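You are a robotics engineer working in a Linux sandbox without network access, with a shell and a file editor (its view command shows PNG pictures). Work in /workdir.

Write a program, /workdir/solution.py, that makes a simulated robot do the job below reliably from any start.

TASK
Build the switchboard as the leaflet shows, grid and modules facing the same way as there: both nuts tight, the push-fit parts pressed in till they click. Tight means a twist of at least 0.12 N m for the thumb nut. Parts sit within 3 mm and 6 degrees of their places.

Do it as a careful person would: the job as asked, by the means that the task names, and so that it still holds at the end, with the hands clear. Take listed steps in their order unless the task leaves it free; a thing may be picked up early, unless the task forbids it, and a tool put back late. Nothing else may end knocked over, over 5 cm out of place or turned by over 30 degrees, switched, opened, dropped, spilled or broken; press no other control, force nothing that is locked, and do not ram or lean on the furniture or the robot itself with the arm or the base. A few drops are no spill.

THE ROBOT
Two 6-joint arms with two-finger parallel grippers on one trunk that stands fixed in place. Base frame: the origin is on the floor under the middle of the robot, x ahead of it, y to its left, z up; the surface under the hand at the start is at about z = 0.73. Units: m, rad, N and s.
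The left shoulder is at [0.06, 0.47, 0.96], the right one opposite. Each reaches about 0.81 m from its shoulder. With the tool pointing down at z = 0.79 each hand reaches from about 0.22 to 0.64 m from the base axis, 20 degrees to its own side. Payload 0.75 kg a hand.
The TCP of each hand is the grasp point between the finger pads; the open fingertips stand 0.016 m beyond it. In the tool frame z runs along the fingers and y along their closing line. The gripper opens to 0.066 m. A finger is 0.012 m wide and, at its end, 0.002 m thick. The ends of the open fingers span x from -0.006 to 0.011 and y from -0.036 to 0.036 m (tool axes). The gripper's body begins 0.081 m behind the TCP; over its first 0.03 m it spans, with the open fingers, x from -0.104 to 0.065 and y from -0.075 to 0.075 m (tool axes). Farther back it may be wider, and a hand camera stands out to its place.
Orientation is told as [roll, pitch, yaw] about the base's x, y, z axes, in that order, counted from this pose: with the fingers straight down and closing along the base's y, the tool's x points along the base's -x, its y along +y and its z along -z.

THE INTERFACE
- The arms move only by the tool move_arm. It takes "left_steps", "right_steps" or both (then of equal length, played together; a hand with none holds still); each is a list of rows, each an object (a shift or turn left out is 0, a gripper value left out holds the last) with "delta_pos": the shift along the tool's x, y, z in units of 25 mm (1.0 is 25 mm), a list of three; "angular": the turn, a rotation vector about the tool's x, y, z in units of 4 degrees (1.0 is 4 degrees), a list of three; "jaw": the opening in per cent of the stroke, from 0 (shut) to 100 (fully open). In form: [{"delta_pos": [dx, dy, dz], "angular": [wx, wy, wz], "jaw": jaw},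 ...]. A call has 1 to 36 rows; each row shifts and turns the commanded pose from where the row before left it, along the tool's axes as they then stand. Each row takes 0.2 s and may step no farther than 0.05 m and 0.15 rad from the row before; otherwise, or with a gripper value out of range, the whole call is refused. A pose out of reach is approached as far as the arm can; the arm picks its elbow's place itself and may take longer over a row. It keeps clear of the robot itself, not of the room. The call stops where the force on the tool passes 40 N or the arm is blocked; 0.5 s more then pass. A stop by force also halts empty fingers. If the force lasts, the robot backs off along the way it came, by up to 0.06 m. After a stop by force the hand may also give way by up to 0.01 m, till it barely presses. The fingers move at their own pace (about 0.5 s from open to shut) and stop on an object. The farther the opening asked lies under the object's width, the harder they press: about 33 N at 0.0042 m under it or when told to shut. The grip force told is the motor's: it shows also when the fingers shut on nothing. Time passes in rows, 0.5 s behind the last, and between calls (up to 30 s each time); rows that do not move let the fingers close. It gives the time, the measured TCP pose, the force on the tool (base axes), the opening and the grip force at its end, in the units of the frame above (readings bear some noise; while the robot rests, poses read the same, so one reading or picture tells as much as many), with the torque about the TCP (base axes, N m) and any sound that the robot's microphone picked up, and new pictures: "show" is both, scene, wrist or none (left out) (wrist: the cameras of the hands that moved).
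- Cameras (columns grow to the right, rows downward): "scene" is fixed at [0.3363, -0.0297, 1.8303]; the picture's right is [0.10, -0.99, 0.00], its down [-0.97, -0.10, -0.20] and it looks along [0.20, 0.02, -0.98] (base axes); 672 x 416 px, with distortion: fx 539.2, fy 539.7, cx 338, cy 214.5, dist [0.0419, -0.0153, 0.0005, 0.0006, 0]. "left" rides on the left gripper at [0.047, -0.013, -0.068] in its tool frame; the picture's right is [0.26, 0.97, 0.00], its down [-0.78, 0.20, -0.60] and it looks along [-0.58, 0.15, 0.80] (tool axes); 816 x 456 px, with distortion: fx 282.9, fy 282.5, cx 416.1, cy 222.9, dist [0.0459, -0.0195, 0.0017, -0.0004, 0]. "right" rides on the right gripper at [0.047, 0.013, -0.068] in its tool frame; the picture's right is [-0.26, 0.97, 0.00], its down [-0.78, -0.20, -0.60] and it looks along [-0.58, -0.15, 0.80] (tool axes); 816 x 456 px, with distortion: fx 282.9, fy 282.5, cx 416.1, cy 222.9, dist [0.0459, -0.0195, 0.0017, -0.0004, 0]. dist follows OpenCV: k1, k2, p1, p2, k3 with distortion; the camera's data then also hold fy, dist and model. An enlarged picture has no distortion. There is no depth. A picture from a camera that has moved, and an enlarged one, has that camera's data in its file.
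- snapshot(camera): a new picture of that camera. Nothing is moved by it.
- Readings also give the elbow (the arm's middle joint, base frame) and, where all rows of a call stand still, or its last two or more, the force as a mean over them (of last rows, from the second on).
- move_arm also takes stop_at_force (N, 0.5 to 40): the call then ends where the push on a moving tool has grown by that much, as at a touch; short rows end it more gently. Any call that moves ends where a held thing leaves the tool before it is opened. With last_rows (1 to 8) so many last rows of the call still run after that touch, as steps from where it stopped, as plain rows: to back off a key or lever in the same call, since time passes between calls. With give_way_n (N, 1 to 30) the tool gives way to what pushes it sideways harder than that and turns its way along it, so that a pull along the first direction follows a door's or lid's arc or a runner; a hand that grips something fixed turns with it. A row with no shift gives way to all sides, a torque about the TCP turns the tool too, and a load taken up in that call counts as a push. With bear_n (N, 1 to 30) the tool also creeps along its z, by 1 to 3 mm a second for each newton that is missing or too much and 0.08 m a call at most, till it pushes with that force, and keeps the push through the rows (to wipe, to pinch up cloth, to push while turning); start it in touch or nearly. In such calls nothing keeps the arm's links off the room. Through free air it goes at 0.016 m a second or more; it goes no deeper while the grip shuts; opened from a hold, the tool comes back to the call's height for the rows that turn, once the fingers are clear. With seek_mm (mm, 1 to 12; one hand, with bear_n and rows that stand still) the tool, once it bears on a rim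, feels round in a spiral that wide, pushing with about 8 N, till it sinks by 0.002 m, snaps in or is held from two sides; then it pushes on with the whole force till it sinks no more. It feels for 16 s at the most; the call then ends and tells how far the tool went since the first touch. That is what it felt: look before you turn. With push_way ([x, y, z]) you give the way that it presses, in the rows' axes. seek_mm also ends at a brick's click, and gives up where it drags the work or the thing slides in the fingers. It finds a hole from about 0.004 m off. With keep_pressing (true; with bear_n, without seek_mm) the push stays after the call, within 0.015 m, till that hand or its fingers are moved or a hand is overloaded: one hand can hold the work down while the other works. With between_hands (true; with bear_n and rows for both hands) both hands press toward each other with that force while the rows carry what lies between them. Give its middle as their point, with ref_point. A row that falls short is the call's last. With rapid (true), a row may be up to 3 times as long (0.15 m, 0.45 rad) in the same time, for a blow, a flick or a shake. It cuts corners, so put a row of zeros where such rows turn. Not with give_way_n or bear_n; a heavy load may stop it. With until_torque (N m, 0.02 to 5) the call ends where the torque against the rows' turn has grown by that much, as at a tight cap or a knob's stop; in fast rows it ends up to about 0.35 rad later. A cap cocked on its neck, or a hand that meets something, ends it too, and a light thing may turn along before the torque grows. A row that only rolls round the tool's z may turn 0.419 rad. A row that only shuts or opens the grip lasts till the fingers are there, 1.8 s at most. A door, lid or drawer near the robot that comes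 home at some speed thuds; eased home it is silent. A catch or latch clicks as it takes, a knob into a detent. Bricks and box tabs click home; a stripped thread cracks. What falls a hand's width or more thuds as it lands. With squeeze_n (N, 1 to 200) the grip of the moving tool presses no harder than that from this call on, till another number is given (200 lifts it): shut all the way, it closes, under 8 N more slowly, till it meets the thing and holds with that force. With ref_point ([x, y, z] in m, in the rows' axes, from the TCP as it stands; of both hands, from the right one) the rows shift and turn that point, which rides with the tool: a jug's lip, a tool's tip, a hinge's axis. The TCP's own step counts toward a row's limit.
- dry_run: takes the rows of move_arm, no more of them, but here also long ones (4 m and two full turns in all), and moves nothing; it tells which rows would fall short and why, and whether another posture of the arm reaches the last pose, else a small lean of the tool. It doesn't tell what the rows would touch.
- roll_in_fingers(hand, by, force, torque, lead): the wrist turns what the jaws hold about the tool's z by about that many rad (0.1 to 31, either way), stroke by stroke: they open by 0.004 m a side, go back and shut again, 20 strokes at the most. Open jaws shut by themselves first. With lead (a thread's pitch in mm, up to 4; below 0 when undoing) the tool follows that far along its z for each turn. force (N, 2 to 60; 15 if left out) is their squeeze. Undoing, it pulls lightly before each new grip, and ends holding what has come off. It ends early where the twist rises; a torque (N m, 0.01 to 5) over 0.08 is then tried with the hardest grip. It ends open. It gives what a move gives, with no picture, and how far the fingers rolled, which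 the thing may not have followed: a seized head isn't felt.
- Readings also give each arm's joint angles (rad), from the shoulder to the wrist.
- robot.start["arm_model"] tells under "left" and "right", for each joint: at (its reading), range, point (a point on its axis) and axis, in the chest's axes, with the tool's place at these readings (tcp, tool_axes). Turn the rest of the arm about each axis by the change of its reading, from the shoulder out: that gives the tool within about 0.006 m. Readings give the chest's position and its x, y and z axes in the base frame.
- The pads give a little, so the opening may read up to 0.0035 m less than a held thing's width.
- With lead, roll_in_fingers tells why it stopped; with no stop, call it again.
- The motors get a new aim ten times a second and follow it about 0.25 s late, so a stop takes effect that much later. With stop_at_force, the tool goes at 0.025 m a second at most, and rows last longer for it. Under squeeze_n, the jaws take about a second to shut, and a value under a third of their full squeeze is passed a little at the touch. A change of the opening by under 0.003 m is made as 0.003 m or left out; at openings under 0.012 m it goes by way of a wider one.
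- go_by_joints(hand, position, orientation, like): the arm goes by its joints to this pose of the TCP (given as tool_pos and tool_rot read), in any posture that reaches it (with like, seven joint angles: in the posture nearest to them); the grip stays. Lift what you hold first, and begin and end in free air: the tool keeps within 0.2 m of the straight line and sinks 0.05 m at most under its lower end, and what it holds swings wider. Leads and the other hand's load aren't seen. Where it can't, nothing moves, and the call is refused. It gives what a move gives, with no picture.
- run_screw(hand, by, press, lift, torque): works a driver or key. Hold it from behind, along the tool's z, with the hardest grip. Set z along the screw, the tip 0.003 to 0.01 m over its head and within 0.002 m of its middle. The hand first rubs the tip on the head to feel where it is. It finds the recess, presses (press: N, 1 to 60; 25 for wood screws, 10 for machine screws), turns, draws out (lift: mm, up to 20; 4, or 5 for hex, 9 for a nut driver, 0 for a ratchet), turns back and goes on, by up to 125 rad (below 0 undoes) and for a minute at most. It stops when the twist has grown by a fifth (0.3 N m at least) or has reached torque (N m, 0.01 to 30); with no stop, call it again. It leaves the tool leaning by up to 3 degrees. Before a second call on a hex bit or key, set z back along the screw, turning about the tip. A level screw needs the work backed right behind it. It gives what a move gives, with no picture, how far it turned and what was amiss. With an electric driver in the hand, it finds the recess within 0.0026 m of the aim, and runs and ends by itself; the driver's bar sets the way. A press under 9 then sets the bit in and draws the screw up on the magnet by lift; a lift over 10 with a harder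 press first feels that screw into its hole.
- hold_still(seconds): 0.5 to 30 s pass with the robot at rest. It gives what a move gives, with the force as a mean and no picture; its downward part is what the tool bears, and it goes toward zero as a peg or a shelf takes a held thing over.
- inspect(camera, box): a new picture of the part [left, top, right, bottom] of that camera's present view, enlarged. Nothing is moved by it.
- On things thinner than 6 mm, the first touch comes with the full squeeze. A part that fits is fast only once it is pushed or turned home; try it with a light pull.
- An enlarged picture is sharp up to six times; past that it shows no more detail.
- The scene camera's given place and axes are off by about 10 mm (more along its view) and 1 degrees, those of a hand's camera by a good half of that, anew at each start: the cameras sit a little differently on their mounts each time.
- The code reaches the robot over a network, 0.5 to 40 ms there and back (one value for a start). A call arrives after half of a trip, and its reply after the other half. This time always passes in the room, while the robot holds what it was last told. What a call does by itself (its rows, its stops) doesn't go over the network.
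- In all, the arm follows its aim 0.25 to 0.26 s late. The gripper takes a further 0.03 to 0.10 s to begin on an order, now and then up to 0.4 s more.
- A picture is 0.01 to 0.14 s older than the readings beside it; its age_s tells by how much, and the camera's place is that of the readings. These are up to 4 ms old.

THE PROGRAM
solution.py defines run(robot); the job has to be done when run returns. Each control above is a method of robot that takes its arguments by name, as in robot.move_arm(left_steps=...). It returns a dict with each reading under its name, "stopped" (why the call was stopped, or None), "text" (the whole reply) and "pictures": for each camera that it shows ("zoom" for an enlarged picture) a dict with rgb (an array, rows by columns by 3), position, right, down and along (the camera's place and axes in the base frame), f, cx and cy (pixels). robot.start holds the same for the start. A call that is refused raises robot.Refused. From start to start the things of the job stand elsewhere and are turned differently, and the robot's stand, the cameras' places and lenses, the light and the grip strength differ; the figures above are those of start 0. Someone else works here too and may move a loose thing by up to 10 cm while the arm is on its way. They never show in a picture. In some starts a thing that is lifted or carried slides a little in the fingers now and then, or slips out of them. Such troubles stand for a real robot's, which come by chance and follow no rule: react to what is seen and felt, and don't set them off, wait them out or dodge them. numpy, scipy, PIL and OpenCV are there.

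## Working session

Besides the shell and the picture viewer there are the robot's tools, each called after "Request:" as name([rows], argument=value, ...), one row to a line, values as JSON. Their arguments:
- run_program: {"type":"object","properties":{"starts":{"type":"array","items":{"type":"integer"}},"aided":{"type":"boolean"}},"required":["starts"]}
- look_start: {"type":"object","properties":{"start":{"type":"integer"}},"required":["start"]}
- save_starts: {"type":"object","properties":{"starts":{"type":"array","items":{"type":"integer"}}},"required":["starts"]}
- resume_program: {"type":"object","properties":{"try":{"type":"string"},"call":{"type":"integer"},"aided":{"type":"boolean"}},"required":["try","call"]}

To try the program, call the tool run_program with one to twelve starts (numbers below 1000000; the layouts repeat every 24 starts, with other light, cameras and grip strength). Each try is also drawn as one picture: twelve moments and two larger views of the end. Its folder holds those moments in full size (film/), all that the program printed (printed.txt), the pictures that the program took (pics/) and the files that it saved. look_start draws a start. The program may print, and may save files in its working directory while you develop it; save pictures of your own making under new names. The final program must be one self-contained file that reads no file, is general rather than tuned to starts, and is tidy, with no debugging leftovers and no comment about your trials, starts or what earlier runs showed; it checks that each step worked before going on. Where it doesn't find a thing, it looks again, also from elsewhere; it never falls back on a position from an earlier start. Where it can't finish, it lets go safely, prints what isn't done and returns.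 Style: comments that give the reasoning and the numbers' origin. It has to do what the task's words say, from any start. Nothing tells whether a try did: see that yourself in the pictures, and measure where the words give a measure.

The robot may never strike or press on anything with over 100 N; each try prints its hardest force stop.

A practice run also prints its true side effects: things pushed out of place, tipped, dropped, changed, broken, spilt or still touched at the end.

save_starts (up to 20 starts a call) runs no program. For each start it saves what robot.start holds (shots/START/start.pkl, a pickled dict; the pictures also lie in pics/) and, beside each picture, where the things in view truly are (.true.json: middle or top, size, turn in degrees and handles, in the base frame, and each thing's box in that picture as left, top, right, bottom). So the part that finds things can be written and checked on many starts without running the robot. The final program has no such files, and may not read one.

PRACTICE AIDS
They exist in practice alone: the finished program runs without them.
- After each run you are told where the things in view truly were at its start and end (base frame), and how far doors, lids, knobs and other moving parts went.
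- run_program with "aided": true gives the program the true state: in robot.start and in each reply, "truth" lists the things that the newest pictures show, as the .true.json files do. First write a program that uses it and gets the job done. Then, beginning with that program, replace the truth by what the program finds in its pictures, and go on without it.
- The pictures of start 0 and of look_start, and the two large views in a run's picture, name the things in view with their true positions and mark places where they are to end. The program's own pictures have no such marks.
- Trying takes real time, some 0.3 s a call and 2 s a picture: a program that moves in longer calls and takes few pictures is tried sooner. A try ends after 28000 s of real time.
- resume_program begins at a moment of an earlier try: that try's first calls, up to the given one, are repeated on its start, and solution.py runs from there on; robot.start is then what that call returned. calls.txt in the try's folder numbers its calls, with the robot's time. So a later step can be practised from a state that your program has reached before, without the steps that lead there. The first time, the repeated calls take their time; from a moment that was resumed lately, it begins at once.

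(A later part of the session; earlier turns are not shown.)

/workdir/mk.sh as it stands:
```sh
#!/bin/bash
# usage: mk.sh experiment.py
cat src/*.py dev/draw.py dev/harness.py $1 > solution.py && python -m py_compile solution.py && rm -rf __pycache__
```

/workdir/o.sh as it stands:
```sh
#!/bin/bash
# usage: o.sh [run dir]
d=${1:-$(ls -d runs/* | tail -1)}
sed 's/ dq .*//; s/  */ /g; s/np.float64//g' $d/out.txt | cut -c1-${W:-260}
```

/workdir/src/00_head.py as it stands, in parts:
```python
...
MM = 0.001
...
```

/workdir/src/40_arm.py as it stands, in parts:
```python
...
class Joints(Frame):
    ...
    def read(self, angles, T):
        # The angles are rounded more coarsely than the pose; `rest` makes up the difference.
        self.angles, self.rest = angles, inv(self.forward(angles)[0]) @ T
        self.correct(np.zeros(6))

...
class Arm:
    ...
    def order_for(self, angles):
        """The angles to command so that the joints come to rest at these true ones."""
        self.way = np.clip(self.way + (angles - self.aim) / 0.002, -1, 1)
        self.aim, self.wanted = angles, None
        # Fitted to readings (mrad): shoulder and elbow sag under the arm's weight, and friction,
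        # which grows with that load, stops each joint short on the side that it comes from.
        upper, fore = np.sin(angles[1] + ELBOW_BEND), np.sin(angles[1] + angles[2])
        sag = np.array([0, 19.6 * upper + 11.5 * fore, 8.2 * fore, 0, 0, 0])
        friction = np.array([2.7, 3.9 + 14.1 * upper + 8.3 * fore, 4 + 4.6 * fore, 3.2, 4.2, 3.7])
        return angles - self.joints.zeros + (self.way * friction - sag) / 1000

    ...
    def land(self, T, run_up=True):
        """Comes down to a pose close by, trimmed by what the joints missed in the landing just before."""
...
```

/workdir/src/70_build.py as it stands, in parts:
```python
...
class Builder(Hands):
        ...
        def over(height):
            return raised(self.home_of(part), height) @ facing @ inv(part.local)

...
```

```bash
cd /workdir && cat src/68_hands.py src/70_build.py dev/harness.py dev/full.py
```

```text
# --------------------------------------------------------------------------------------
# Handling: picking parts up, setting them down, and pulling the large ones nearer.
# --------------------------------------------------------------------------------------

class Hands(Planner):
    def expect(self, arm, part):
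        if part not in self.look(arm):
            part.missed = True
            raise Setback(f"the {part.kind} is not where it was")

    def regard(self, arm, part):
        """A look that also measures how the part sits in the fingers; it may have slid between them, or out."""
        part.doubt(spread_of(0.7, 1.5))
        if arm.gap > self.gripped - 3 * MM:
            seen = self.look(arm)
            if part in seen:
                return seen
            pads, others = arm.tool.T @ pose(TIP), self.bodies(part) + [arm.tool.body]
            starts = [pads @ pose((x * MM, 0, z * MM), ry(angle * DEG)) @ inv(pads) @ part.T
                      for x in (-4, 0, 4) for z in (-3, 1, 5) for angle in (-20, -10, 0, 10, 20)]
            score, T = max((settle(self.view, part.shape, T, [spread_of(1.5, 4), spread_of(0.7, 1.5)], others)
                            for T in starts), key=lambda fit: fit[0])
            if score > AGREES:
                part.put(arm.tool, T, spread_of(0.7, 1.5))
                seen = self.study(self.view, arm.camera, [arm.tool.body])
                if part in seen:
                    return seen
        raise Setback(f"the {part.kind} is not in the fingers as it should be")

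    def pick(self, part, hold):
        _, arm, grasp = hold
        # Wide open, the fingers hide less of the part.
        self.travel(arm, raised(part.T @ grasp.T, 45 * MM), max(grasp.opening, 40 * MM))
        self.expect(arm, part)
        arm.follow(arm.line(raised(part.T @ grasp.T, 16 * MM), 12 * MM), grasp.opening)
        self.expect(arm, part)
        if not arm.reach(part.T @ grasp.T, 1.3 * MM):
            raise Setback(f"the fingers did not get round the {part.kind}")
        arm.grip(0)
        # The pads give by up to 3.5 mm.
        if not -4.5 * MM < arm.gap - grasp.width < 2 * MM:
            arm.grip(grasp.opening)
            raise Setback(f"the fingers did not close on the {part.kind}")
        self.gripped = arm.gap
        # The closing fingers centre the part between them.
        T = part.T
        T = pose(-arm.tool.T[:3, 1] * apply(inv(arm.tool.T), T[:3, 3])[1]) @ T
        part.put(arm.tool, T, spread_of(1, 2))
        arm.follow(arm.line(raised(arm.goal, 20 * MM), 8 * MM))
        self.regard(arm, part)

    def let_go(self, arm, by=10 * MM):
        """Opens the fingers by so much and lifts them clear."""
        arm.grip(arm.gap + by)
        arm.follow(arm.line(raised(arm.goal, 40 * MM), 12 * MM))

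    def set_down(self, arm, part, T):
        self.travel(arm, raised(T, 15 * MM) @ inv(part.local))
        self.regard(arm, part)
        arm.reach(raised(T, 0.5 * MM) @ inv(part.local), 2 * MM)
        part.put(None, flat(part.T), on_table(1.5, 3))
        self.let_go(arm)
        self.look(arm)

    def move_aside(self, parts):
        """Moves the easiest of these parts to a free place, or a neighbour that keeps the fingers from them."""
        neighbours = [other for other in self.loose() if min(norm(other.p - part.p) for part in parts) < 0.08]
        for group in parts, neighbours:
            options = [(holds, part) for part in group for holds in [self.any_holds(part)] if holds]
            if options:
                holds, part = min(options, key=lambda option: option[0][0].cost)
                hold, T = self.spot_for(part, holds)
                self.pick(part, hold)
                return self.set_down(hold.arm, part, T)
        raise Setback(f"the {parts[0].kind} cannot be gripped where it lies")

    def pull_in(self, part):
        arm, poses, _ = self.haul(part)
        self.travel(arm, raised(poses[0], 50 * MM), STROKE)
        self.expect(arm, part)
        arm, poses, end = self.haul(part, arm)
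        pinch = part is self.case
        arm.follow(arm.line(raised(poses[0], 30 * MM), 6 * MM), 36 * MM * pinch)
        if not arm.reach(poses[0], 2 * MM):
            raise Setback(f"the fingers did not get behind the edge of the {part.kind}")
        if pinch:
            # The full squeeze of the slanted pads would tip the case up.
            arm.grip(0, squeeze_n=15)
        arm.follow(poses)
        # The tool trails its command under the pull; it must not catch up as it lifts off.
        trail = (arm.tool.p - poses[-1][:3, 3]) * (1, 1, 0)
        arm.regain()
        part.put(None, pose(trail) @ end, on_table(10, 6))
        arm.follow(arm.line(pose(trail + (0 if pinch else 12 * MM, 0, 0)) @ poses[-1], 5 * MM))
        self.let_go(arm, 20 * MM * pinch)
        arm.follow(arm.line(raised(arm.goal, 50 * MM)), STROKE, squeeze_n=200)
        self.expect(arm, part)


# --------------------------------------------------------------------------------------
# Building.
# --------------------------------------------------------------------------------------

# Heights over its seat (mm): where a part meets its socket, and how far the hand brings it down. A nut
# meets its thread at 5; under 4.5 the fingers that hold the cover would stand on the modules.
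HEIGHTS = {"grid": (15, 0.5), "nut": (11, 6), "cover": (4, 5.5), "knob": (8, 0),
           **dict.fromkeys(BARS, (6.5, 0)), **dict.fromkeys(MODULES, (12, 0))}
WOUND = 2.8  # rad that the wrist can roll either way
TIGHT = 0.22  # N m as read: the 0.12 that are asked, 0.04 of the wrist's own friction, and a margin


class Builder(Hands):
    def __init__(self, robot):
        super().__init__(robot)
        self.to_do = list(STEPS)

    def base_of(self, part):
        """The part that this one is fitted into."""
        kind = "grid" if part.kind in MODULES | {"cover"} else "regulator" if part.kind == "knob" else "case"
        return next(other for other in self.parts if other.kind == kind)

    def home_of(self, part):
        base = self.base_of(part)
        return base.T @ inv(base.seat) @ self.seat_of(part)

    def height_of(self, part):
        return part.p[2] - self.home_of(part)[2, 3]

    def insert(self, arm, part):
        """Brings the held part into its socket and lets go; True if that is all that it needs."""
        base, (entry, depth) = self.base_of(part), np.array(HEIGHTS[part.kind]) * MM
        facing = min(turns_of(part.kind, np.eye(4)), key=lambda F: strain(arm, self.home_of(part) @ F @ inv(part.local)))

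        def over(height):
            return raised(self.home_of(part), height) @ facing @ inv(part.local)

        def misfit():
            """Looks, and gives how far the part's corners are beside their places."""
            if base not in self.regard(arm, part):
                base.missed = True
                raise Setback(f"the {base.kind} is not where it was")
            if part.kind in ROUND:
                return norm((part.p - self.home_of(part)[:3, 3])[:2])
            foot = part.shape.hull * (1, 1, 0)
            return np.abs(apply(inv(self.home_of(part)) @ part.T, foot) - foot)[:, :2].max()

        self.travel(arm, over(entry + 30 * MM))
        misfit()
        arm.follow(arm.line(over(entry + 9 * MM), 8 * MM))
        misfit()
        for _ in range(4):
            for count in range(6):
                arm.land(over(entry + 3 * MM))
                # The sockets leave 0.5 mm a side, and their rounded edges lead a little more.
                if misfit() < (0.45 + 0.1 * count) * MM:
                    break
            arm.land(over(max(entry - 4 * MM, depth)), run_up=False)
            misfit()
            if depth > entry or self.height_of(part) < entry - 2 * MM:
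                break
        else:
            raise Setback(f"the {part.kind} stays on the rim of its socket")
        arm.heard = ""
        if depth < entry:
            arm.follow(arm.line(over(depth), 3 * MM))
        clicked = depth == 0 and self.click(arm, part)
        arm.regain()
        part.seat = self.seat_of(part)
        part.put(base, raised(self.home_of(part), 5 * MM * (part.kind == "nut")), on_table(0.6, 0.4))
        self.withdraw(arm, part)
        return clicked or part is self.grid

    def withdraw(self, arm, part):
        """Leaves a part in the case; the touch may have shifted the case a little."""
        self.case.doubt(on_table(2, 1))
        part.doubt(spread_of((0, 0, 1), 0))
        self.let_go(arm, 6 * MM)
        arm.grip(50 * MM)
        self.expect(arm, part)

    def click(self, arm, part):
        """Presses harder and harder; push fits take up to 25 N, and the robot stops at 40."""
        for force in range(0, 33, 4):
            if "snap" in arm.heard or arm.force[2] > 33 or not arm.push(force, part.p):
                break
        return "snap" in arm.heard

    def press(self, part):
        """Presses a part home with both fingertips, near the edges of its top where it has no controls."""
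        _, arm, grasp = self.fitting_holds(part)[0]
        points = apply(grasp.T, hand_points(0))
        top = raised(grasp.T, part.shape.solids[0].corners[:, 2].max() - points[:, 2].min())
        self.travel(arm, raised(part.T @ top, 15 * MM), grasp.width - 6 * MM)
        self.expect(arm, part)
        arm.heard = ""
        arm.reach(raised(part.T @ top, 3 * MM), 1 * MM)
        arm.land(part.T @ top, run_up=False)
        clicked = self.click(arm, part)
        arm.regain()
        part.doubt(spread_of((0.3, 0.3, 2), 0))
        arm.follow(arm.line(raised(arm.goal, 5 * MM)))
        self.withdraw(arm, part)
        if not clicked:
            raise Setback(f"the {part.kind} did not click")

    def tighten(self, nut):
        """Runs a nut down in strokes of nearly a turn, about seven of them, and then tightens it."""
        arm = min(self.arms, key=lambda a: norm(nut.p - a.stand.p))

        def astride():
            T = pose(self.home_of(nut)[:3, 3] + UP * (3.5 * MM + TIP[2]), DOWN)
            return T @ pose(R=rz(-WOUND - arm.sign * arm.angles_for(T)[5]))

        self.travel(arm, raised(astride(), 20 * MM), 28 * MM)
        self.expect(arm, nut)
        snug = tight = False
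        for _ in range(12):
            if arm.miss(astride()) > 1.3 * MM and not arm.reach(astride(), 0.8 * MM):
                raise Setback("the fingers did not get round the nut")
            arm.regain()
            if snug or self.height_of(nut) < 0.3 * MM:
                tight = self.twist(arm)
            if not tight:
                # A light grip lets the pads slip before the fast stroke could strip the thread.
                arm.grip(0, squeeze_n=12)
                snug = not arm.roll(WOUND - arm.sign * arm.aim[5], until_torque=0.06)
            arm.grip(28 * MM, squeeze_n=200)
            arm.roll(-WOUND - arm.sign * arm.aim[5])
            self.case.doubt(on_table(1.5, 0.7))
            nut.doubt(spread_of((0, 0, 0.8), 0))
            self.expect(arm, nut)
            if tight:
                break
        self.let_go(arm, 0)
        if not tight or self.height_of(nut) > 1.5 * MM:
            raise Setback("the nut did not come tight on the grid")

    def twist(self, arm):
        """Turns a nut in small steps with the full grip; a seated one resists by about 1 N m a radian."""
        arm.grip(0, squeeze_n=200)
        torques = []
        # The pads slip over the knurl's corners and bite again on its flats.
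        while len(torques) < 24 and sum(torques[-2:]) < 2 * TIGHT:
            arm.roll(0.05)
            torques.append(arm.torque[2])
        # A weak grip slips a little sooner; three readings average their noise out.
        return sum(torques[-2:]) >= 2 * TIGHT or sum(sorted(torques)[-3:]) > 3 * (TIGHT - 0.03)

    def advance(self):
        """Does the leaflet's next step, or one thing that has to come before it."""
        kind, seat = self.to_do[0]
        part = next((part for part in self.known() if part.seat is seat), None)
        done = False
        if part is None:
            parts = [part for part in self.known() if part.kind == kind and part.parent is None]
            if not parts or self.case.lost or self.case.missed:
                raise Setback(f"the {'case' if parts else kind} is not to be seen")
            for large in self.case, parts[0]:
                if large.kind in LARGE and self.is_far(large):
                    others = self.in_the_way(large)
                    return self.move_aside(others) if others else self.pull_in(large)
            options = [(hold, part) for part in parts for hold in self.holds(part, self.fitting_holds(part))[:1]]
            hold, part = min(options, key=lambda option: option[0].cost, default=(None, None))
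            if not hold or hold.cost > 5:
                return self.move_aside(parts)
            self.pick(part, hold)
            done = self.insert(hold.arm, part)
        if not done:
            (self.tighten if kind == "nut" else self.press)(part)
        self.to_do.pop(0)

    def free_hands(self):
        """After a setback: lifts the hands clear, and sets down what they still hold."""
        for arm in self.arms:
            part = self.held(arm)
            if arm in self.parked:
                continue
            if part is None:
                self.let_go(arm, 6 * MM)
                continue
            arm.follow(arm.line(raised(arm.goal, 30 * MM), 8 * MM))
            try:
                self.regard(arm, part)
                width = self.gripped + 2 * MM
                _, T = self.spot_for(part, [Hold(0, arm, Grasp(inv(part.local), width, width + 10 * MM, 0))])
                self.set_down(arm, part, T)
            except Setback:
                part.put(None, part.T, np.zeros(6))
                part.lost = True

    def prepare(self):
        self.survey()
        for arm in self.arms:
            self.calibrate(arm)

    def build(self):
        tries = collections.Counter()
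        while self.to_do and tries[len(self.to_do)] < 24:
            try:
                self.survey()
                self.scout()
                self.advance()
                tries[len(self.to_do)] += 1
            except Setback as setback:
                print(f"Setback: {setback}.")
                tries[len(self.to_do)] += 4
                self.free_hands()
        for arm in self.arms:
            self.park(arm)


# ---------------------------------------------------------------- development harness
import pickle, io, os, re, sys, time, builtins, traceback
np.set_printoptions(precision=2,suppress=True,linewidth=220)
class DEV:
    f=None;calls=0;t=0;job=None;truth=[];log=[];npic=0;loud=True
def say(*a):
    if DEV.f is None: DEV.f=open('out.txt','w')
    builtins.print('%4d %6.1f'%(DEV.calls,DEV.t),*a,file=DEV.f,flush=True)
def print(*a):
    say('PRINT',*a);builtins.print(*a)
class Proxy:
    def __init__(s,robot): s.r=robot;s.start=robot.start;s.Refused=robot.Refused
    def __getattr__(s,name):
        def call(**kw):
            DEV.calls+=1
            o=getattr(s.r,name)(**kw)
            DEV.t=o.get('t',DEV.t)
            if o.get('truth') and o.get('pictures'): DEV.truth=o['truth']
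            if name not in('snapshot','inspect'):
                extra=[l for l in o['text'].split('\n') if l.strip() and not re.match(r'(left|right)(_| joints allow)|chest|head pan|t:|stops so far',l)]
                if o['stopped'] or name not in('move_arm','go_by_joints','hold_still') or extra or name=='move_arm' and len(kw)>1 or any('sound' in l or 'heard' in l for l in extra): say('   ',name,{k:v for k,v in kw.items() if 'steps' not in k and k not in('position','orientation','like')},'|',o['stopped'],'|',' / '.join(extra)[:400])
            return o
        return call
class Pk(pickle.Pickler):
    def persistent_id(s,o):
        if isinstance(o,Proxy): return 'robot'
        if isinstance(o,Picture): return 'none'
        if isinstance(o,type) and globals().get(o.__name__) is o and o.__module__==Pk.__module__: return 'c:'+o.__name__
        if isinstance(o,Shape): return 's:'+next((k for k,v in SHAPES.items() if v is o),'')
def checkpoint(tag):
    say('=====',tag)
    with open('cp_%d.pkl'%DEV.calls,'wb') as f: Pk(f).dump(DEV.job)
def restore(path,robot):
    class U(pickle.Unpickler):
        def persistent_load(s,i): return robot if i=='robot' else None if i=='none' else globals()[i[2:]] if i[0]=='c' else SHAPES.get(i[2:])
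    DEV.job=U(open(path,'rb')).load();DEV.calls=int(re.findall(r'cp_(\d+)',path)[0])
    for a in DEV.job.arms: a.tool.shape=finger_shape(round(a.gap,4))
    return DEV.job
def wrap_method(cls,name,after=None,before=None):
    f=getattr(cls,name)
    def g(self,*a,**k):
        b=before(self,*a,**k) if before else None
        r=f(self,*a,**k)
        if after: after(self,r,b,*a,**k)
        return r
    setattr(cls,name,g)
def _sent(arm,r,b,rows,*a,**k):
    tip=apply(arm.tool.T,TIP)
    if DEV.loud: say('  ',arm.side[0],'%2d'%len(rows),'tip',np.round((tip-[0,0,TABLE])*1e3,1),'err',np.round(twist_of(arm.tool.T@inv(arm.goal),tip)*U6,1),'F',arm.force,'Tz',arm.torque[2],'gap %.1f'%(arm.gap*1e3),'dq',np.round((arm.angles-arm.aim)*1e3).astype(int),'way',np.round(arm.way,1),'trim',np.round(arm.trim*1e3).astype(int))
    DEV.log.append(dict(call=DEV.calls,h=arm.side,command=arm.command,reading=arm.reading,aim=arm.aim,way=arm.way,trim=arm.trim.copy(),true=arm.angles,n=len(rows),F=arm.force))
wrap_method(Arm,'send',_sent)
def _learnt(chart,scores,T0,picture,camera,frames,hiding=()):
    say('   look',np.round(twist_of(camera.T@inv(T0),apply(T0,[0,0,.09]))*U6,1),' '.join('%s:%d'%(getattr(f,'kind','fingers')[:3],v*100) for f,v in scores.items()),*['HELD %s'%np.round(np.r_[f.local[:3,3],Rotation.from_matrix(DOWN@f.local[:3,:3]).as_euler('zyx')[::-1]]*U6,1) for f in frames if f.parent is camera.parent and f.parent is not None])
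    cv2.imwrite('v%04d.jpg'%DEV.calls,picture.rgb.astype(np.uint8)[:,:,::-1],[cv2.IMWRITE_JPEG_QUALITY,96])
    DEV.log.append(dict(call=DEV.calls,pic={k:v for k,v in picture.__dict__.items() if k not in('rgb','blurs')},parts=[(getattr(f,'kind',None),f.T,scores.get(f)) for f in frames],tool=None if camera.parent is None else camera.parent.T,gap=next((a.gap for a in DEV.job.arms if a.camera is camera),None),truth=DEV.truth))
wrap_method(Chart,'learn',_learnt,lambda chart,picture,camera,*a:camera.T)
def truth(kind=None):
    DEV.job.robot.snapshot(camera='scene')
    for t in DEV.truth:
        if kind and any(k in t['name'] for k in kind.split()): say('   TRUTH',t['name'],t['centre'],t.get('yaw'),t.get('tilt'),t.get('foot_top_z'))
def told(kind):
    for t in DEV.truth:
        if any(k in t['name'] for k in kind.split()): say('   TRUTH',t['name'],t['centre'],t.get('yaw'),t.get('tilt'),t.get('foot_top_z'))
def _announce(name):
    def before(self,*a,**k):
        d=lambda x: '%s@(%d,%d)'%(x.kind,*(x.p[:2]*1e3)) if isinstance(x,Part) else x.side if isinstance(x,Arm) else '%s c%.1f lean%d w%d'%(x.arm.side,x.cost,round(180-tilt_of(x.grasp.T)/DEG),x.grasp.width*1e3) if isinstance(x,Hold) else str(np.round(x[:3,3]*1e3)) if isinstance(x,np.ndarray) and x.shape==(4,4) else ''
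        say('##',name,*map(d,a))
    return before
for _n in 'pick set_down pull_in survey calibrate insert press tighten free_hands'.split(): wrap_method(Builder,_n,None,_announce(_n))
wrap_method(Hands,'search',lambda s,r,b,*a:say('## search',b,'still lost',[p.kind for p in s.parts if p.lost]),lambda s,*a:[p.kind for p in s.parts if p.lost])
def rel(J,part,seat):
    D=inv(J.case.T@seat)@part.T;say('   REL',np.round(np.r_[D[:3,3],turn_of(D)]*U6,1))
def _rel(J,r,b,arm,part,*a):
    try: D=inv(J.home_of(part))@part.T
    except (StopIteration,TypeError): return
    if norm(D[:2,3])<.01: say('   REL',part.kind,np.round(np.r_[D[:3,3],Rotation.from_matrix(D[:3,:3]).as_euler('zyx')[::-1]]*U6,1))
wrap_method(Builder,'regard',_rel);wrap_method(Builder,'expect',_rel)
def _adv(J):
    if DEV.truth: truth();audit(J)
    checkpoint('advance %d %s'%(len(STEPS)-len(J.to_do),J.to_do[0][0]))
wrap_method(Builder,'advance',None,_adv)
wrap_method(Builder,'insert',None,lambda J,*a:checkpoint('insert'))
wrap_method(Builder,'withdraw',lambda J,r,b,arm,part:[say('   TRUTH',t['name'],t['centre'],t.get('yaw'),t.get('tilt'),t.get('foot_top_z')) for t in DEV.truth if short(t['name'])==part.kind and norm(t['centre']-part.p)<.03])
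def audit(J):
    TR=[(short(t['name']),t) for t in DEV.truth if short(t['name']) in SHAPES];out=[]
    for p in J.known():
        c=[(norm(apply(p.T,p.shape.middle)-t['centre']),t) for k,t in TR if k==p.kind]
        if c:
            e,t=min(c,key=lambda c:c[0]);dy=0 if p.kind in ROUND else wrap(yaw_of(p.T)-t.get('yaw',0)*DEG)/DEG
            if e>.012 or abs(dy)>3: out.append('%s %.0fmm %.0fdeg'%(p.kind,e*1e3,dy))
    say('   AUDIT',out)
def run(robot):
    DEV.truth=robot.start.get('truth',[]);t0=time.time()
    try: main(Proxy(robot))
    except Exception: say(traceback.format_exc());builtins.print(traceback.format_exc()[-600:])
    finally:
        if DEV.job is not None: checkpoint('end')
        pickle.dump(DEV.log,open('log.pkl','wb'));say('real %.0f s, cpu %.0f s'%(time.time()-t0,time.process_time()))
import glob
def main(robot):
    if robot.start.get('t')==0:
        J=DEV.job=Builder(robot);J.prepare()
    else:
        J=restore(open('/workdir/w/resume.txt').read().strip(),robot)
        for a in J.arms:
            p=J.held(a)
            if p:
                try:
                    if J.insert(a,p): J.to_do.pop(0)
                except Setback as e: print('Setback',e);J.free_hands()
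    J.build();print('left to do',len(J.to_do))
```

```bash
cd /workdir && python - <<'E'
import re
p='src/40_arm.py';s=open(p).read()
s=s.replace("sag = np.array([0, 19.6 * upper + 11.5 * fore, 8.2 * fore, 0, 0, 0])","sag = np.array([0, 1.3 + 19.6 * upper + 11.5 * fore, 0.5 + 8.2 * fore, 0, 0, 0])")
s=s.replace("friction = np.array([2.7, 3.9 + 14.1 * upper","friction = np.array([2.7, 2.6 + 14.1 * upper")
open(p,'w').write(s)
p='src/70_build.py';s=open(p).read()
s=s.replace("arm.land(over(entry + 3 * MM))","arm.land(over(entry + 3.5 * MM))")
open(p,'w').write(s)
E
./mk.sh dev/full.py
```

```text
(no output)
```

Request:
run_program(starts=[32,33,34,35,38,39], aided=true)

```text
start 32: the program ran to its end; ended at 1300 s after 1274 calls; force stops 0; side effects: none; picture: runs/029_start32/film.png
truly, at the start (base frame, m): switchboard case middle [0.635, -0.024, 0.755], turned -88.0 degrees; module grid middle [0.711, 0.201, 0.737], turned -93.0 degrees; red terminal bar middle [0.497, 0.119, 0.738], turned -78.0 degrees; black terminal bar middle [0.469, 0.04, 0.738], turned -94.0 degrees; thumb nut middle [0.508, -0.02, 0.735], turned -51.0 degrees; thumb nut middle [0.408, -0.165, 0.735], turned -59.0 degrees; pilot module middle [0.554, -0.248, 0.746], turned -76.0 degrees; switch module middle [0.67, 0.357, 0.747], turned -112.0 degrees; switch module middle [0.47, 0.249, 0.747], turned -94.0 degrees; fan regulator middle [0.554, -0.187, 0.749], turned -74.0 degrees; fuse module middle [0.519, -0.334, 0.746], turned -87.0 degrees; switch module middle [0.561, 0.204, 0.747], turned -75.0 degrees; outlet module middle [0.494, 0.313, 0.745], turned -75.0 degrees; outlet module middle [0.366, 0.116, 0.745], turned -80.0 degrees; switch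 module middle [0.564, 0.132, 0.747], turned -76.0 degrees; regulator knob middle [0.396, -0.228, 0.737], turned -98.0 degrees
truly, at the end (base frame, m): switchboard case middle [0.348, -0.005, 0.755], turned -90.0 degrees; module grid middle [0.348, -0.004, 0.773], turned -90.0 degrees; thumb nut middle [0.349, -0.091, 0.775], turned 127.0 degrees; thumb nut middle [0.347, 0.081, 0.775], turned -92.0 degrees; pilot module middle [0.383, 0.058, 0.774], turned -89.0 degrees; switch module middle [0.313, -0.067, 0.775], turned -91.0 degrees; switch module middle [0.313, 0.058, 0.775], turned -90.0 degrees; fan regulator middle [0.383, -0.03, 0.777], turned -90.0 degrees; fuse module middle [0.383, -0.067, 0.775], turned -90.0 degrees; switch module middle [0.383, 0.033, 0.775], turned -90.0 degrees; outlet module middle [0.313, 0.02, 0.773], turned -90.0 degrees; outlet module middle [0.313, -0.029, 0.773], turned -90.0 degrees; switch module middle [0.383, 0.007, 0.775], turned -90.0 degrees; regulator knob middle [0.396, -0.228, 0.737], turned -98.0 degrees; cover plate middle [0.718, -0.284, 0.741], turned -111.0 degrees
Setback: the cover is not where it was.
Setback: the cover is not where it was.
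Setback: the cover is not where it was.
Setback: the cover is not where it was.
Setback: the cover is not where it was.
Setback: the cover is not where it was.
left to do 2

start 33: the program ran to its end; ended at 164 s after 158 calls; force stops 0; side effects: none; picture: runs/029_start33/film.png
truly, at the start (base frame, m): switchboard case middle [0.633, -0.012, 0.755], turned -69.0 degrees; module grid middle [0.696, 0.27, 0.737], turned -100.0 degrees; red terminal bar middle [0.452, -0.08, 0.738], turned -82.0 degrees; black terminal bar middle [0.494, -0.057, 0.738], turned -85.0 degrees; thumb nut middle [0.414, -0.104, 0.735], turned -84.0 degrees; thumb nut middle [0.456, -0.191, 0.735], turned -95.0 degrees; pilot module middle [0.564, -0.235, 0.746], turned -80.0 degrees; switch module middle [0.543, 0.337, 0.747], turned -79.0 degrees; switch module middle [0.49, 0.201, 0.747], turned -114.0 degrees; fan regulator middle [0.553, -0.182, 0.749], turned -88.0 degrees; fuse module middle [0.562, -0.362, 0.746], turned -117.0 degrees; switch module middle [0.559, 0.198, 0.747], turned -95.0 degrees; outlet module middle [0.385, 0.213, 0.745], turned -119.0 degrees; outlet module middle [0.445, 0.131, 0.745], turned -79.0 degrees; switch module middle [0.457, 0.063, 0.747], turned -61.0 degrees; regulator knob middle [0.391, -0.142, 0.737], turned -96.0 degrees
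truly, at the end (base frame, m): switchboard case middle [0.633, -0.012, 0.755], turned -69.0 degrees; module grid middle [0.696, 0.27, 0.737], turned -100.0 degrees; red terminal bar middle [0.452, -0.08, 0.738], turned -82.0 degrees; black terminal bar middle [0.494, -0.057, 0.738], turned -85.0 degrees; thumb nut middle [0.329, -0.179, 0.735], turned -82.0 degrees; thumb nut middle [0.456, -0.191, 0.735], turned -95.0 degrees; pilot module middle [0.564, -0.235, 0.746], turned -80.0 degrees; switch module middle [0.543, 0.337, 0.747], turned -79.0 degrees; switch module middle [0.49, 0.201, 0.747], turned -114.0 degrees; fan regulator middle [0.553, -0.182, 0.749], turned -88.0 degrees; fuse module middle [0.562, -0.362, 0.746], turned -117.0 degrees; switch module middle [0.559, 0.198, 0.747], turned -95.0 degrees; outlet module middle [0.385, 0.213, 0.745], turned -119.0 degrees; outlet module middle [0.445, 0.131, 0.745], turned -79.0 degrees; switch module middle [0.457, 0.063, 0.747], turned -61.0 degrees; regulator knob middle [0.464, -0.144, 0.737], turned -97.0 degrees
Setback: the knob is not where it was.
Setback: the knob is not where it was.
Setback: the knob is not where it was.
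Setback: the knob is not where it was.
Setback: the knob is not where it was.
Setback: the knob is not where it was.
left to do 16

start 34: the program ran to its end; ended at 884 s after 859 calls; force stops 0; side effects: none; picture: runs/029_start34/film.png
truly, at the start (base frame, m): switchboard case middle [0.615, -0.014, 0.755], turned -95.0 degrees; module grid middle [0.694, 0.259, 0.737], turned -98.0 degrees; red terminal bar middle [0.459, -0.003, 0.738], turned -97.0 degrees; black terminal bar middle [0.498, -0.048, 0.738], turned -85.0 degrees; thumb nut middle [0.505, -0.151, 0.735], turned -80.0 degrees; thumb nut middle [0.538, -0.218, 0.735], turned -97.0 degrees; pilot module middle [0.58, -0.296, 0.746], turned -57.0 degrees; switch module middle [0.559, 0.315, 0.747], turned -107.0 degrees; switch module middle [0.504, 0.189, 0.747], turned -118.0 degrees; fan regulator middle [0.435, -0.096, 0.749], turned -57.0 degrees; fuse module middle [0.449, -0.304, 0.746], turned -99.0 degrees; switch module middle [0.486, 0.126, 0.747], turned -81.0 degrees; outlet module middle [0.483, 0.274, 0.745], turned -95.0 degrees; outlet module middle [0.41, 0.173, 0.745], turned -92.0 degrees; switch module middle [0.572, 0.149, 0.747], turned -91.0 degrees; regulator knob middle [0.487, -0.206, 0.737], turned -82.0 degrees
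truly, at the end (base frame, m): switchboard case middle [0.367, -0.016, 0.755], turned -98.0 degrees; module grid middle [0.367, -0.016, 0.773], turned -98.0 degrees; red terminal bar middle [0.395, -0.02, 0.748], turned -98.0 degrees; thumb nut middle [0.379, 0.069, 0.775], turned -64.0 degrees; thumb nut middle [0.355, -0.101, 0.775], turned -129.0 degrees; pilot module middle [0.58, -0.296, 0.746], turned -57.0 degrees; switch module middle [0.595, 0.402, 0.747], turned -113.0 degrees; switch module middle [0.318, 0.177, 0.747], turned -91.0 degrees; fan regulator middle [0.429, -0.167, 0.752], turned -148.0 degrees; fuse module middle [0.449, -0.304, 0.746], turned -99.0 degrees; switch module middle [0.486, 0.126, 0.747], turned -81.0 degrees; outlet module middle [0.336, 0.013, 0.773], turned -98.0 degrees; outlet module middle [0.329, -0.035, 0.773], turned -98.0 degrees; switch module middle [0.339, 0.256, 0.747], turned -60.0 degrees; regulator knob middle [0.487, -0.206, 0.737], turned -82.0 degrees; cover plate middle [0.705, -0.255, 0.741], turned -90.0 degrees
Setback: the switch is not where it was.
Setback: the nut is not where it was.
Setback: the right arm was stopped on its way.
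Setback: the regulator cannot be gripped where it lies.
Setback: the regulator cannot be gripped where it lies.
Setback: the regulator cannot be gripped where it lies.
Setback: the regulator cannot be gripped where it lies.
Setback: the regulator cannot be gripped where it lies.
left to do 9

start 35: the program ran to its end; ended at 1578 s after 1502 calls; force stops 0; side effects: none; picture: runs/029_start35/film.png
truly, at the start (base frame, m): switchboard case middle [0.625, -0.028, 0.755], turned -97.0 degrees; module grid middle [0.704, 0.24, 0.737], turned -92.0 degrees; red terminal bar middle [0.474, 0.021, 0.738], turned -125.0 degrees; black terminal bar middle [0.469, -0.079, 0.738], turned -105.0 degrees; thumb nut middle [0.472, -0.148, 0.735], turned -74.0 degrees; thumb nut middle [0.393, -0.062, 0.735], turned -100.0 degrees; pilot module middle [0.591, -0.289, 0.746], turned -98.0 degrees; switch module middle [0.581, 0.312, 0.747], turned -88.0 degrees; switch module middle [0.484, 0.254, 0.747], turned -104.0 degrees; fan regulator middle [0.555, -0.186, 0.749], turned -63.0 degrees; fuse module middle [0.439, -0.296, 0.746], turned -93.0 degrees; switch module middle [0.571, 0.211, 0.747], turned -88.0 degrees; outlet module middle [0.503, 0.33, 0.745], turned -83.0 degrees; outlet module middle [0.465, 0.19, 0.745], turned -125.0 degrees; switch module middle [0.567, 0.128, 0.747], turned -129.0 degrees; regulator knob middle [0.433, -0.237, 0.737], turned -112.0 degrees
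truly, at the end (base frame, m): switchboard case middle [0.337, 0.002, 0.755], turned -91.0 degrees; module grid middle [0.337, 0.003, 0.773], turned -91.0 degrees; pilot module middle [0.373, 0.065, 0.774], turned -90.0 degrees; switch module middle [0.303, 0.066, 0.775], turned -91.0 degrees; switch module middle [0.372, 0.013, 0.775], turned -91.0 degrees; fan regulator middle [0.371, -0.023, 0.777], turned -91.0 degrees; fuse module middle [0.37, -0.06, 0.775], turned -91.0 degrees; switch module middle [0.372, 0.039, 0.775], turned -91.0 degrees; outlet module middle [0.302, 0.029, 0.773], turned -91.0 degrees; outlet module middle [0.301, -0.02, 0.773], turned -91.0 degrees; switch module middle [0.3, -0.058, 0.775], turned -91.0 degrees; regulator knob middle [0.425, -0.217, 0.737], turned 132.0 degrees; cover plate middle [0.337, 0.002, 0.777], turned -91.0 degrees
Setback: the nut is not where it was.
Setback: the nut is not where it was.
Setback: the nut is not where it was.
Setback: the right arm was stopped on its way.
Setback: the knob is not where it was.
Setback: the knob is not where it was.
Setback: the knob is not where it was.
Setback: the knob is not where it was.
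Setback: the knob is not where it was.
left to do 1

start 38: the program ran to its end; ended at 2280 s after 1713 calls; force stops 0; side effects: none; picture: runs/029_start38/film.png
truly, at the start (base frame, m): switchboard case middle [0.636, -0.009, 0.755], turned -100.0 degrees; module grid middle [0.685, 0.221, 0.737], turned -93.0 degrees; red terminal bar middle [0.496, 0.043, 0.738], turned -75.0 degrees; black terminal bar middle [0.452, -0.05, 0.738], turned -92.0 degrees; thumb nut middle [0.451, -0.133, 0.735], turned -91.0 degrees; thumb nut middle [0.497, -0.221, 0.735], turned -91.0 degrees; pilot module middle [0.546, -0.284, 0.746], turned -65.0 degrees; switch module middle [0.515, 0.323, 0.747], turned -64.0 degrees; switch module middle [0.552, 0.262, 0.747], turned -104.0 degrees; fan regulator middle [0.548, -0.202, 0.749], turned -102.0 degrees; fuse module middle [0.469, -0.314, 0.746], turned -104.0 degrees; switch module middle [0.491, 0.153, 0.747], turned -79.0 degrees; outlet module middle [0.41, 0.226, 0.745], turned -120.0 degrees; outlet module middle [0.417, 0.113, 0.745], turned -117.0 degrees; switch module middle [0.558, 0.17, 0.747], turned -90.0 degrees; regulator knob middle [0.388, -0.13, 0.737], turned -113.0 degrees
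truly, at the end (base frame, m): switchboard case middle [0.352, 0.004, 0.755], turned -92.0 degrees; module grid middle [0.351, 0.005, 0.773], turned -92.0 degrees; red terminal bar middle [0.38, 0.003, 0.748], turned -91.0 degrees; black terminal bar middle [0.324, 0.004, 0.748], turned -92.0 degrees; thumb nut middle [0.354, 0.09, 0.775], turned -36.0 degrees; thumb nut middle [0.349, -0.082, 0.775], turned -58.0 degrees; pilot module middle [0.546, -0.284, 0.746], turned -65.0 degrees; switch module middle [0.428, 0.321, 0.747], turned -31.0 degrees; switch module middle [0.311, 0.179, 0.747], turned -89.0 degrees; fan regulator middle [0.548, -0.202, 0.749], turned -102.0 degrees; fuse module middle [0.469, -0.314, 0.746], turned -104.0 degrees; switch module middle [0.308, 0.26, 0.747], turned -30.0 degrees; outlet module middle [0.317, 0.03, 0.773], turned -92.0 degrees; outlet module middle [0.254, 0.1, 0.752], turned -1.0 degrees; switch module middle [0.569, 0.381, 0.747], turned -57.0 degrees; regulator knob middle [0.351, -0.159, 0.737], turned -112.0 degrees
Setback: the left arm was stopped on its way.
Setback: the outlet is not where it was.
Setback: the outlet is not to be seen.
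Setback: the outlet is not to be seen.
Setback: the outlet is not to be seen.
Setback: the outlet is not to be seen.
Setback: the outlet is not to be seen.
Setback: the outlet is not to be seen.
left to do 10

start 39: the program ran to its end; ended at 1370 s after 1360 calls; force stops 0; side effects: none; picture: runs/029_start39/film.png
truly, at the start (base frame, m): switchboard case middle [0.632, 0.015, 0.755], turned -90.0 degrees; module grid middle [0.698, 0.234, 0.737], turned -90.0 degrees; red terminal bar middle [0.455, 0.069, 0.738], turned -93.0 degrees; black terminal bar middle [0.513, -0.002, 0.738], turned -98.0 degrees; thumb nut middle [0.425, -0.039, 0.735], turned -98.0 degrees; thumb nut middle [0.573, -0.25, 0.735], turned -93.0 degrees; pilot module middle [0.546, -0.144, 0.746], turned -102.0 degrees; switch module middle [0.647, 0.361, 0.747], turned -89.0 degrees; switch module middle [0.507, 0.175, 0.747], turned -114.0 degrees; fan regulator middle [0.433, -0.112, 0.749], turned -69.0 degrees; fuse module middle [0.52, -0.327, 0.746], turned -96.0 degrees; switch module middle [0.54, 0.247, 0.747], turned -72.0 degrees; outlet module middle [0.467, 0.317, 0.745], turned -54.0 degrees; outlet module middle [0.435, 0.142, 0.745], turned -99.0 degrees; switch module middle [0.511, 0.072, 0.747], turned -98.0 degrees; regulator knob middle [0.49, -0.279, 0.737], turned -92.0 degrees
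truly, at the end (base frame, m): switchboard case middle [0.347, 0.0, 0.755], turned -90.0 degrees; module grid middle [0.347, 0.001, 0.773], turned -90.0 degrees; thumb nut middle [0.346, -0.086, 0.775], turned -36.0 degrees; pilot module middle [0.383, 0.063, 0.774], turned -90.0 degrees; switch module middle [0.312, -0.062, 0.775], turned -91.0 degrees; switch module middle [0.383, 0.037, 0.775], turned -90.0 degrees; fan regulator middle [0.382, -0.026, 0.777], turned -90.0 degrees; fuse module middle [0.382, -0.062, 0.775], turned -91.0 degrees; switch module middle [0.382, 0.011, 0.775], turned -90.0 degrees; outlet module middle [0.312, 0.025, 0.773], turned -90.0 degrees; outlet module middle [0.312, -0.024, 0.773], turned -90.0 degrees; switch module middle [0.313, 0.063, 0.775], turned -90.0 degrees; regulator knob middle [0.382, -0.026, 0.795], turned -61.0 degrees; cover plate middle [0.347, 0.0, 0.777], turned -90.0 degrees
Setback: the nut is not where it was.
left to do 0
```

```bash
cd /workdir; W=190 ./o.sh runs/029_start32 | awk '/advance 14/{f=1} f' | head -70
```

```text
1224 1235.4 ===== advance 14 cover
1224 1235.4 ## pull_in cover@(720,-280)
1225 1240.2 r 18 tip [ 690.2 -268.1 61.2] err [ 0. 0.3 0.4 -0.1 -0.4 -0.1] F [1.3 0.6 1.5] Tz -0.02 gap 65.9
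1226 1240.2 look [-0. 0. 0. 0. 0. 0.] cov:49
1226 1240.2 PRINT Setback: the cover is not where it was.
1226 1240.2 ## free_hands
1227 1241.0 r 1 tip [ 690.2 -268.1 60.5] err [-0. 0.3 -0.3 -0.2 -0.3 -0.1] F [0.1 0.4 1.1] Tz 0.01 gap 65.9
1228 1242.8 r 6 tip [ 690. -268. 98.8] err [-0.2 0.5 -2. -0.4 0.5 -0.1] F [-0.5 0.1 -2. ] Tz 0.0 gap 65.9
1228 1242.8 ## survey
1229 1246.3 r 15 tip [ 330.5 -489.9 139.4] err [ 0.5 0.1 -0.6 0.2 0.1 0.2] F [ 3.8 0.4 -0.8] Tz -0.01 gap 65.9
1231 1246.3 look [-0. -0. -0. 0. -0. 0.] cas:81 gri:87 out:97 out:96 reg:93 swi:97 swi:95 swi:93 swi:95 pil:94 fus:94 kno:71 nut:88 nut:91
1232 1246.3 look [-0. 0. 0. -0. -0. -0.] cov:69
1233 1246.3 AUDIT []
1233 1246.3 ===== advance 14 cover
1233 1246.3 ## pull_in cover@(720,-280)
1234 1250.9 r 18 tip [ 690.3 -268.8 61.5] err [ 0.1 -0.3 0.8 -0.2 0.2 0.1] F [ 1.1 -0.1 0.8] Tz 0.05 gap 65.9
1235 1250.9 look [-0. 0. 0. 0. 0. 0.] cov:47
1235 1250.9 PRINT Setback: the cover is not where it was.
1235 1250.9 ## free_hands
1236 1251.7 r 1 tip [ 690.2 -269. 60.8] err [-0. -0.5 0.1 -0.2 0.2 0.1] F [1.7 0.4 1.7] Tz -0.01 gap 65.9
1237 1253.4 r 6 tip [ 690.9 -268.5 101.1] err [ 0.7 -0.1 0.4 -0.1 0.1 0.1] F [ 1. 0.1 -1.9] Tz 0.05 gap 65.9
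1237 1253.4 ## survey
1238 1257.0 r 15 tip [ 332.2 -491.1 140. ] err [ 2.2 -1.1 -0. 0. 0.2 0.1] F [ 3.5 -0.2 -0.1] Tz -0.02 gap 65.9
1240 1257.0 look [-0. -0. -0. 0. -0. 0.] cas:81 gri:86 out:97 out:96 reg:93 swi:97 swi:95 swi:93 swi:96 pil:94 fus:94 kno:71 nut:88 nut:92
1241 1257.0 look [-0. 0. 0. -0. -0. -0.] cov:69
1242 1257.0 AUDIT []
1242 1257.0 ===== advance 14 cover
1242 1257.0 ## pull_in cover@(720,-280)
1243 1261.6 r 18 tip [ 689.1 -268.5 61.8] err [-1.1 -0. 1.1 -0.1 -0.2 -0.1] F [1.2 1.3 0.9] Tz 0.01 gap 65.9
1244 1261.6 look [-0. 0. 0. 0. 0. 0.] cov:48
1244 1261.6 PRINT Setback: the cover is not where it was.
1244 1261.6 ## free_hands
1245 1262.4 r 1 tip [ 689.1 -268.5 61.6] err [-1.1 -0. 0.9 -0.1 -0.2 -0.1] F [1.5 0. 1.6] Tz -0.02 gap 65.9
1246 1264.2 r 6 tip [ 690. -267.8 100.4] err [-0.2 0.6 -0.3 -0.1 0.1 -0.1] F [-0.5 -0.1 -1.5] Tz 0.02 gap 65.9
1246 1264.2 ## survey
1247 1267.7 r 15 tip [ 331.8 -491. 140.5] err [ 1.8 -1. 0.5 0. 0.1 0.1] F [ 3.1 -0.3 -1.4] Tz -0.01 gap 65.9
1249 1267.7 look [-0. -0. -0. 0. -0. 0.] cas:80 gri:87 out:96 out:96 reg:93 swi:97 swi:95 swi:94 swi:96 pil:94 fus:95 kno:71 nut:88 nut:92
1250 1267.7 look [-0. 0. 0. -0. -0. -0.] cov:69
1251 1267.7 AUDIT []
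1251 1267.7 ===== advance 14 cover
1251 1267.7 ## pull_in cover@(720,-280)
1252 1272.3 r 18 tip [ 690.7 -268.5 62.3] err [ 0.5 -0. 1.6 -0. -0.2 -0. ] F [1.5 1.5 1.4] Tz 0.0 gap 65.9
1253 1272.3 look [-0. 0. 0. 0. 0. 0.] cov:48
1253 1272.3 PRINT Setback: the cover is not where it was.
1253 1272.3 ## free_hands
1254 1273.1 r 1 tip [ 690. -268.9 59.8] err [-0.2 -0.5 -0.9 -0.1 -0. -0. ] F [1.7 1.3 0.8] Tz -0.04 gap 65.9
1255 1274.8 r 6 tip [ 689.4 -268.9 99.9] err [-0.8 -0.5 -0.9 -0.1 0.2 -0. ] F [-0.1 0.1 -1.2] Tz 0.03 gap 65.9
1255 1274.8 ## survey
1256 1278.4 r 15 tip [ 331.5 -491.2 139.4] err [ 1.5 -1.2 -0.6 0.2 0.2 0.1] F [ 3. 0.4 -0.9] Tz -0.02 gap 65.9
1258 1278.4 look [-0. -0. -0. 0. -0. 0.] cas:82 gri:87 out:96 out:96 reg:93 swi:97 swi:95 swi:94 swi:96 pil:94 fus:95 kno:71 nut:88 nut:92
1259 1278.4 look [-0. 0. 0. -0. -0. -0.] cov:69
1260 1278.4 AUDIT []
1260 1278.4 ===== advance 14 cover
1260 1278.4 ## pull_in cover@(720,-280)
1261 1283.0 r 18 tip [ 690.4 -269.4 62.5] err [ 0.2 -1. 1.8 0.1 -0.3 -0. ] F [2. 0.4 0.9] Tz -0.01 gap 65.9
1262 1283.0 look [-0. 0. 0. 0. 0. 0.] cov:49
1262 1283.0 PRINT Setback: the cover is not where it was.
1262 1283.0 ## free_hands
1263 1283.8 r 1 tip [ 690.4 -269.5 62.1] err [ 0.1 -1. 1.4 0.1 -0.3 -0. ] F [1.5 1.1 1.3] Tz 0.03 gap 65.9
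1264 1285.5 r 6 tip [ 689.7 -269.5 100.5] err [-0.6 -1.1 -0.2 -0.1 0.1 -0.1] F [-1.1 -0.1 -3.5] Tz 0.01 gap 65.9
1264 1285.5 ## survey
1265 1289.1 r 15 tip [ 331.4 -490.7 139.9] err [ 1.4 -0.7 -0.1 0.2 0.2 0.1] F [ 3.9 -1.3 -1. ] Tz 0.05 gap 65.9
1267 1289.1 look [-0. -0. -0. 0. -0. 0.] cas:82 gri:87 out:97 out:96 reg:94 swi:97 swi:95 swi:94 swi:96 pil:94 fus:95 kno:71 nut:88 nut:92
1268 1289.1 look [-0. 0. 0. -0. -0. -0.] cov:69
1269 1289.1 AUDIT []
1269 1289.1 ===== advance 14 cover
1269 1289.1 ## pull_in cover@(720,-280)
1270 1293.6 r 18 tip [ 690.1 -270. 62.2] err [-0.1 -1.5 1.5 -0. -0.2 -0.1] F [ 1.3 -0.5 1. ] Tz -0.03 gap 65.9
1271 1293.6 look [-0. 0. 0. 0. 0. 0.] cov:48
1271 1293.6 PRINT Setback: the cover is not where it was.
```

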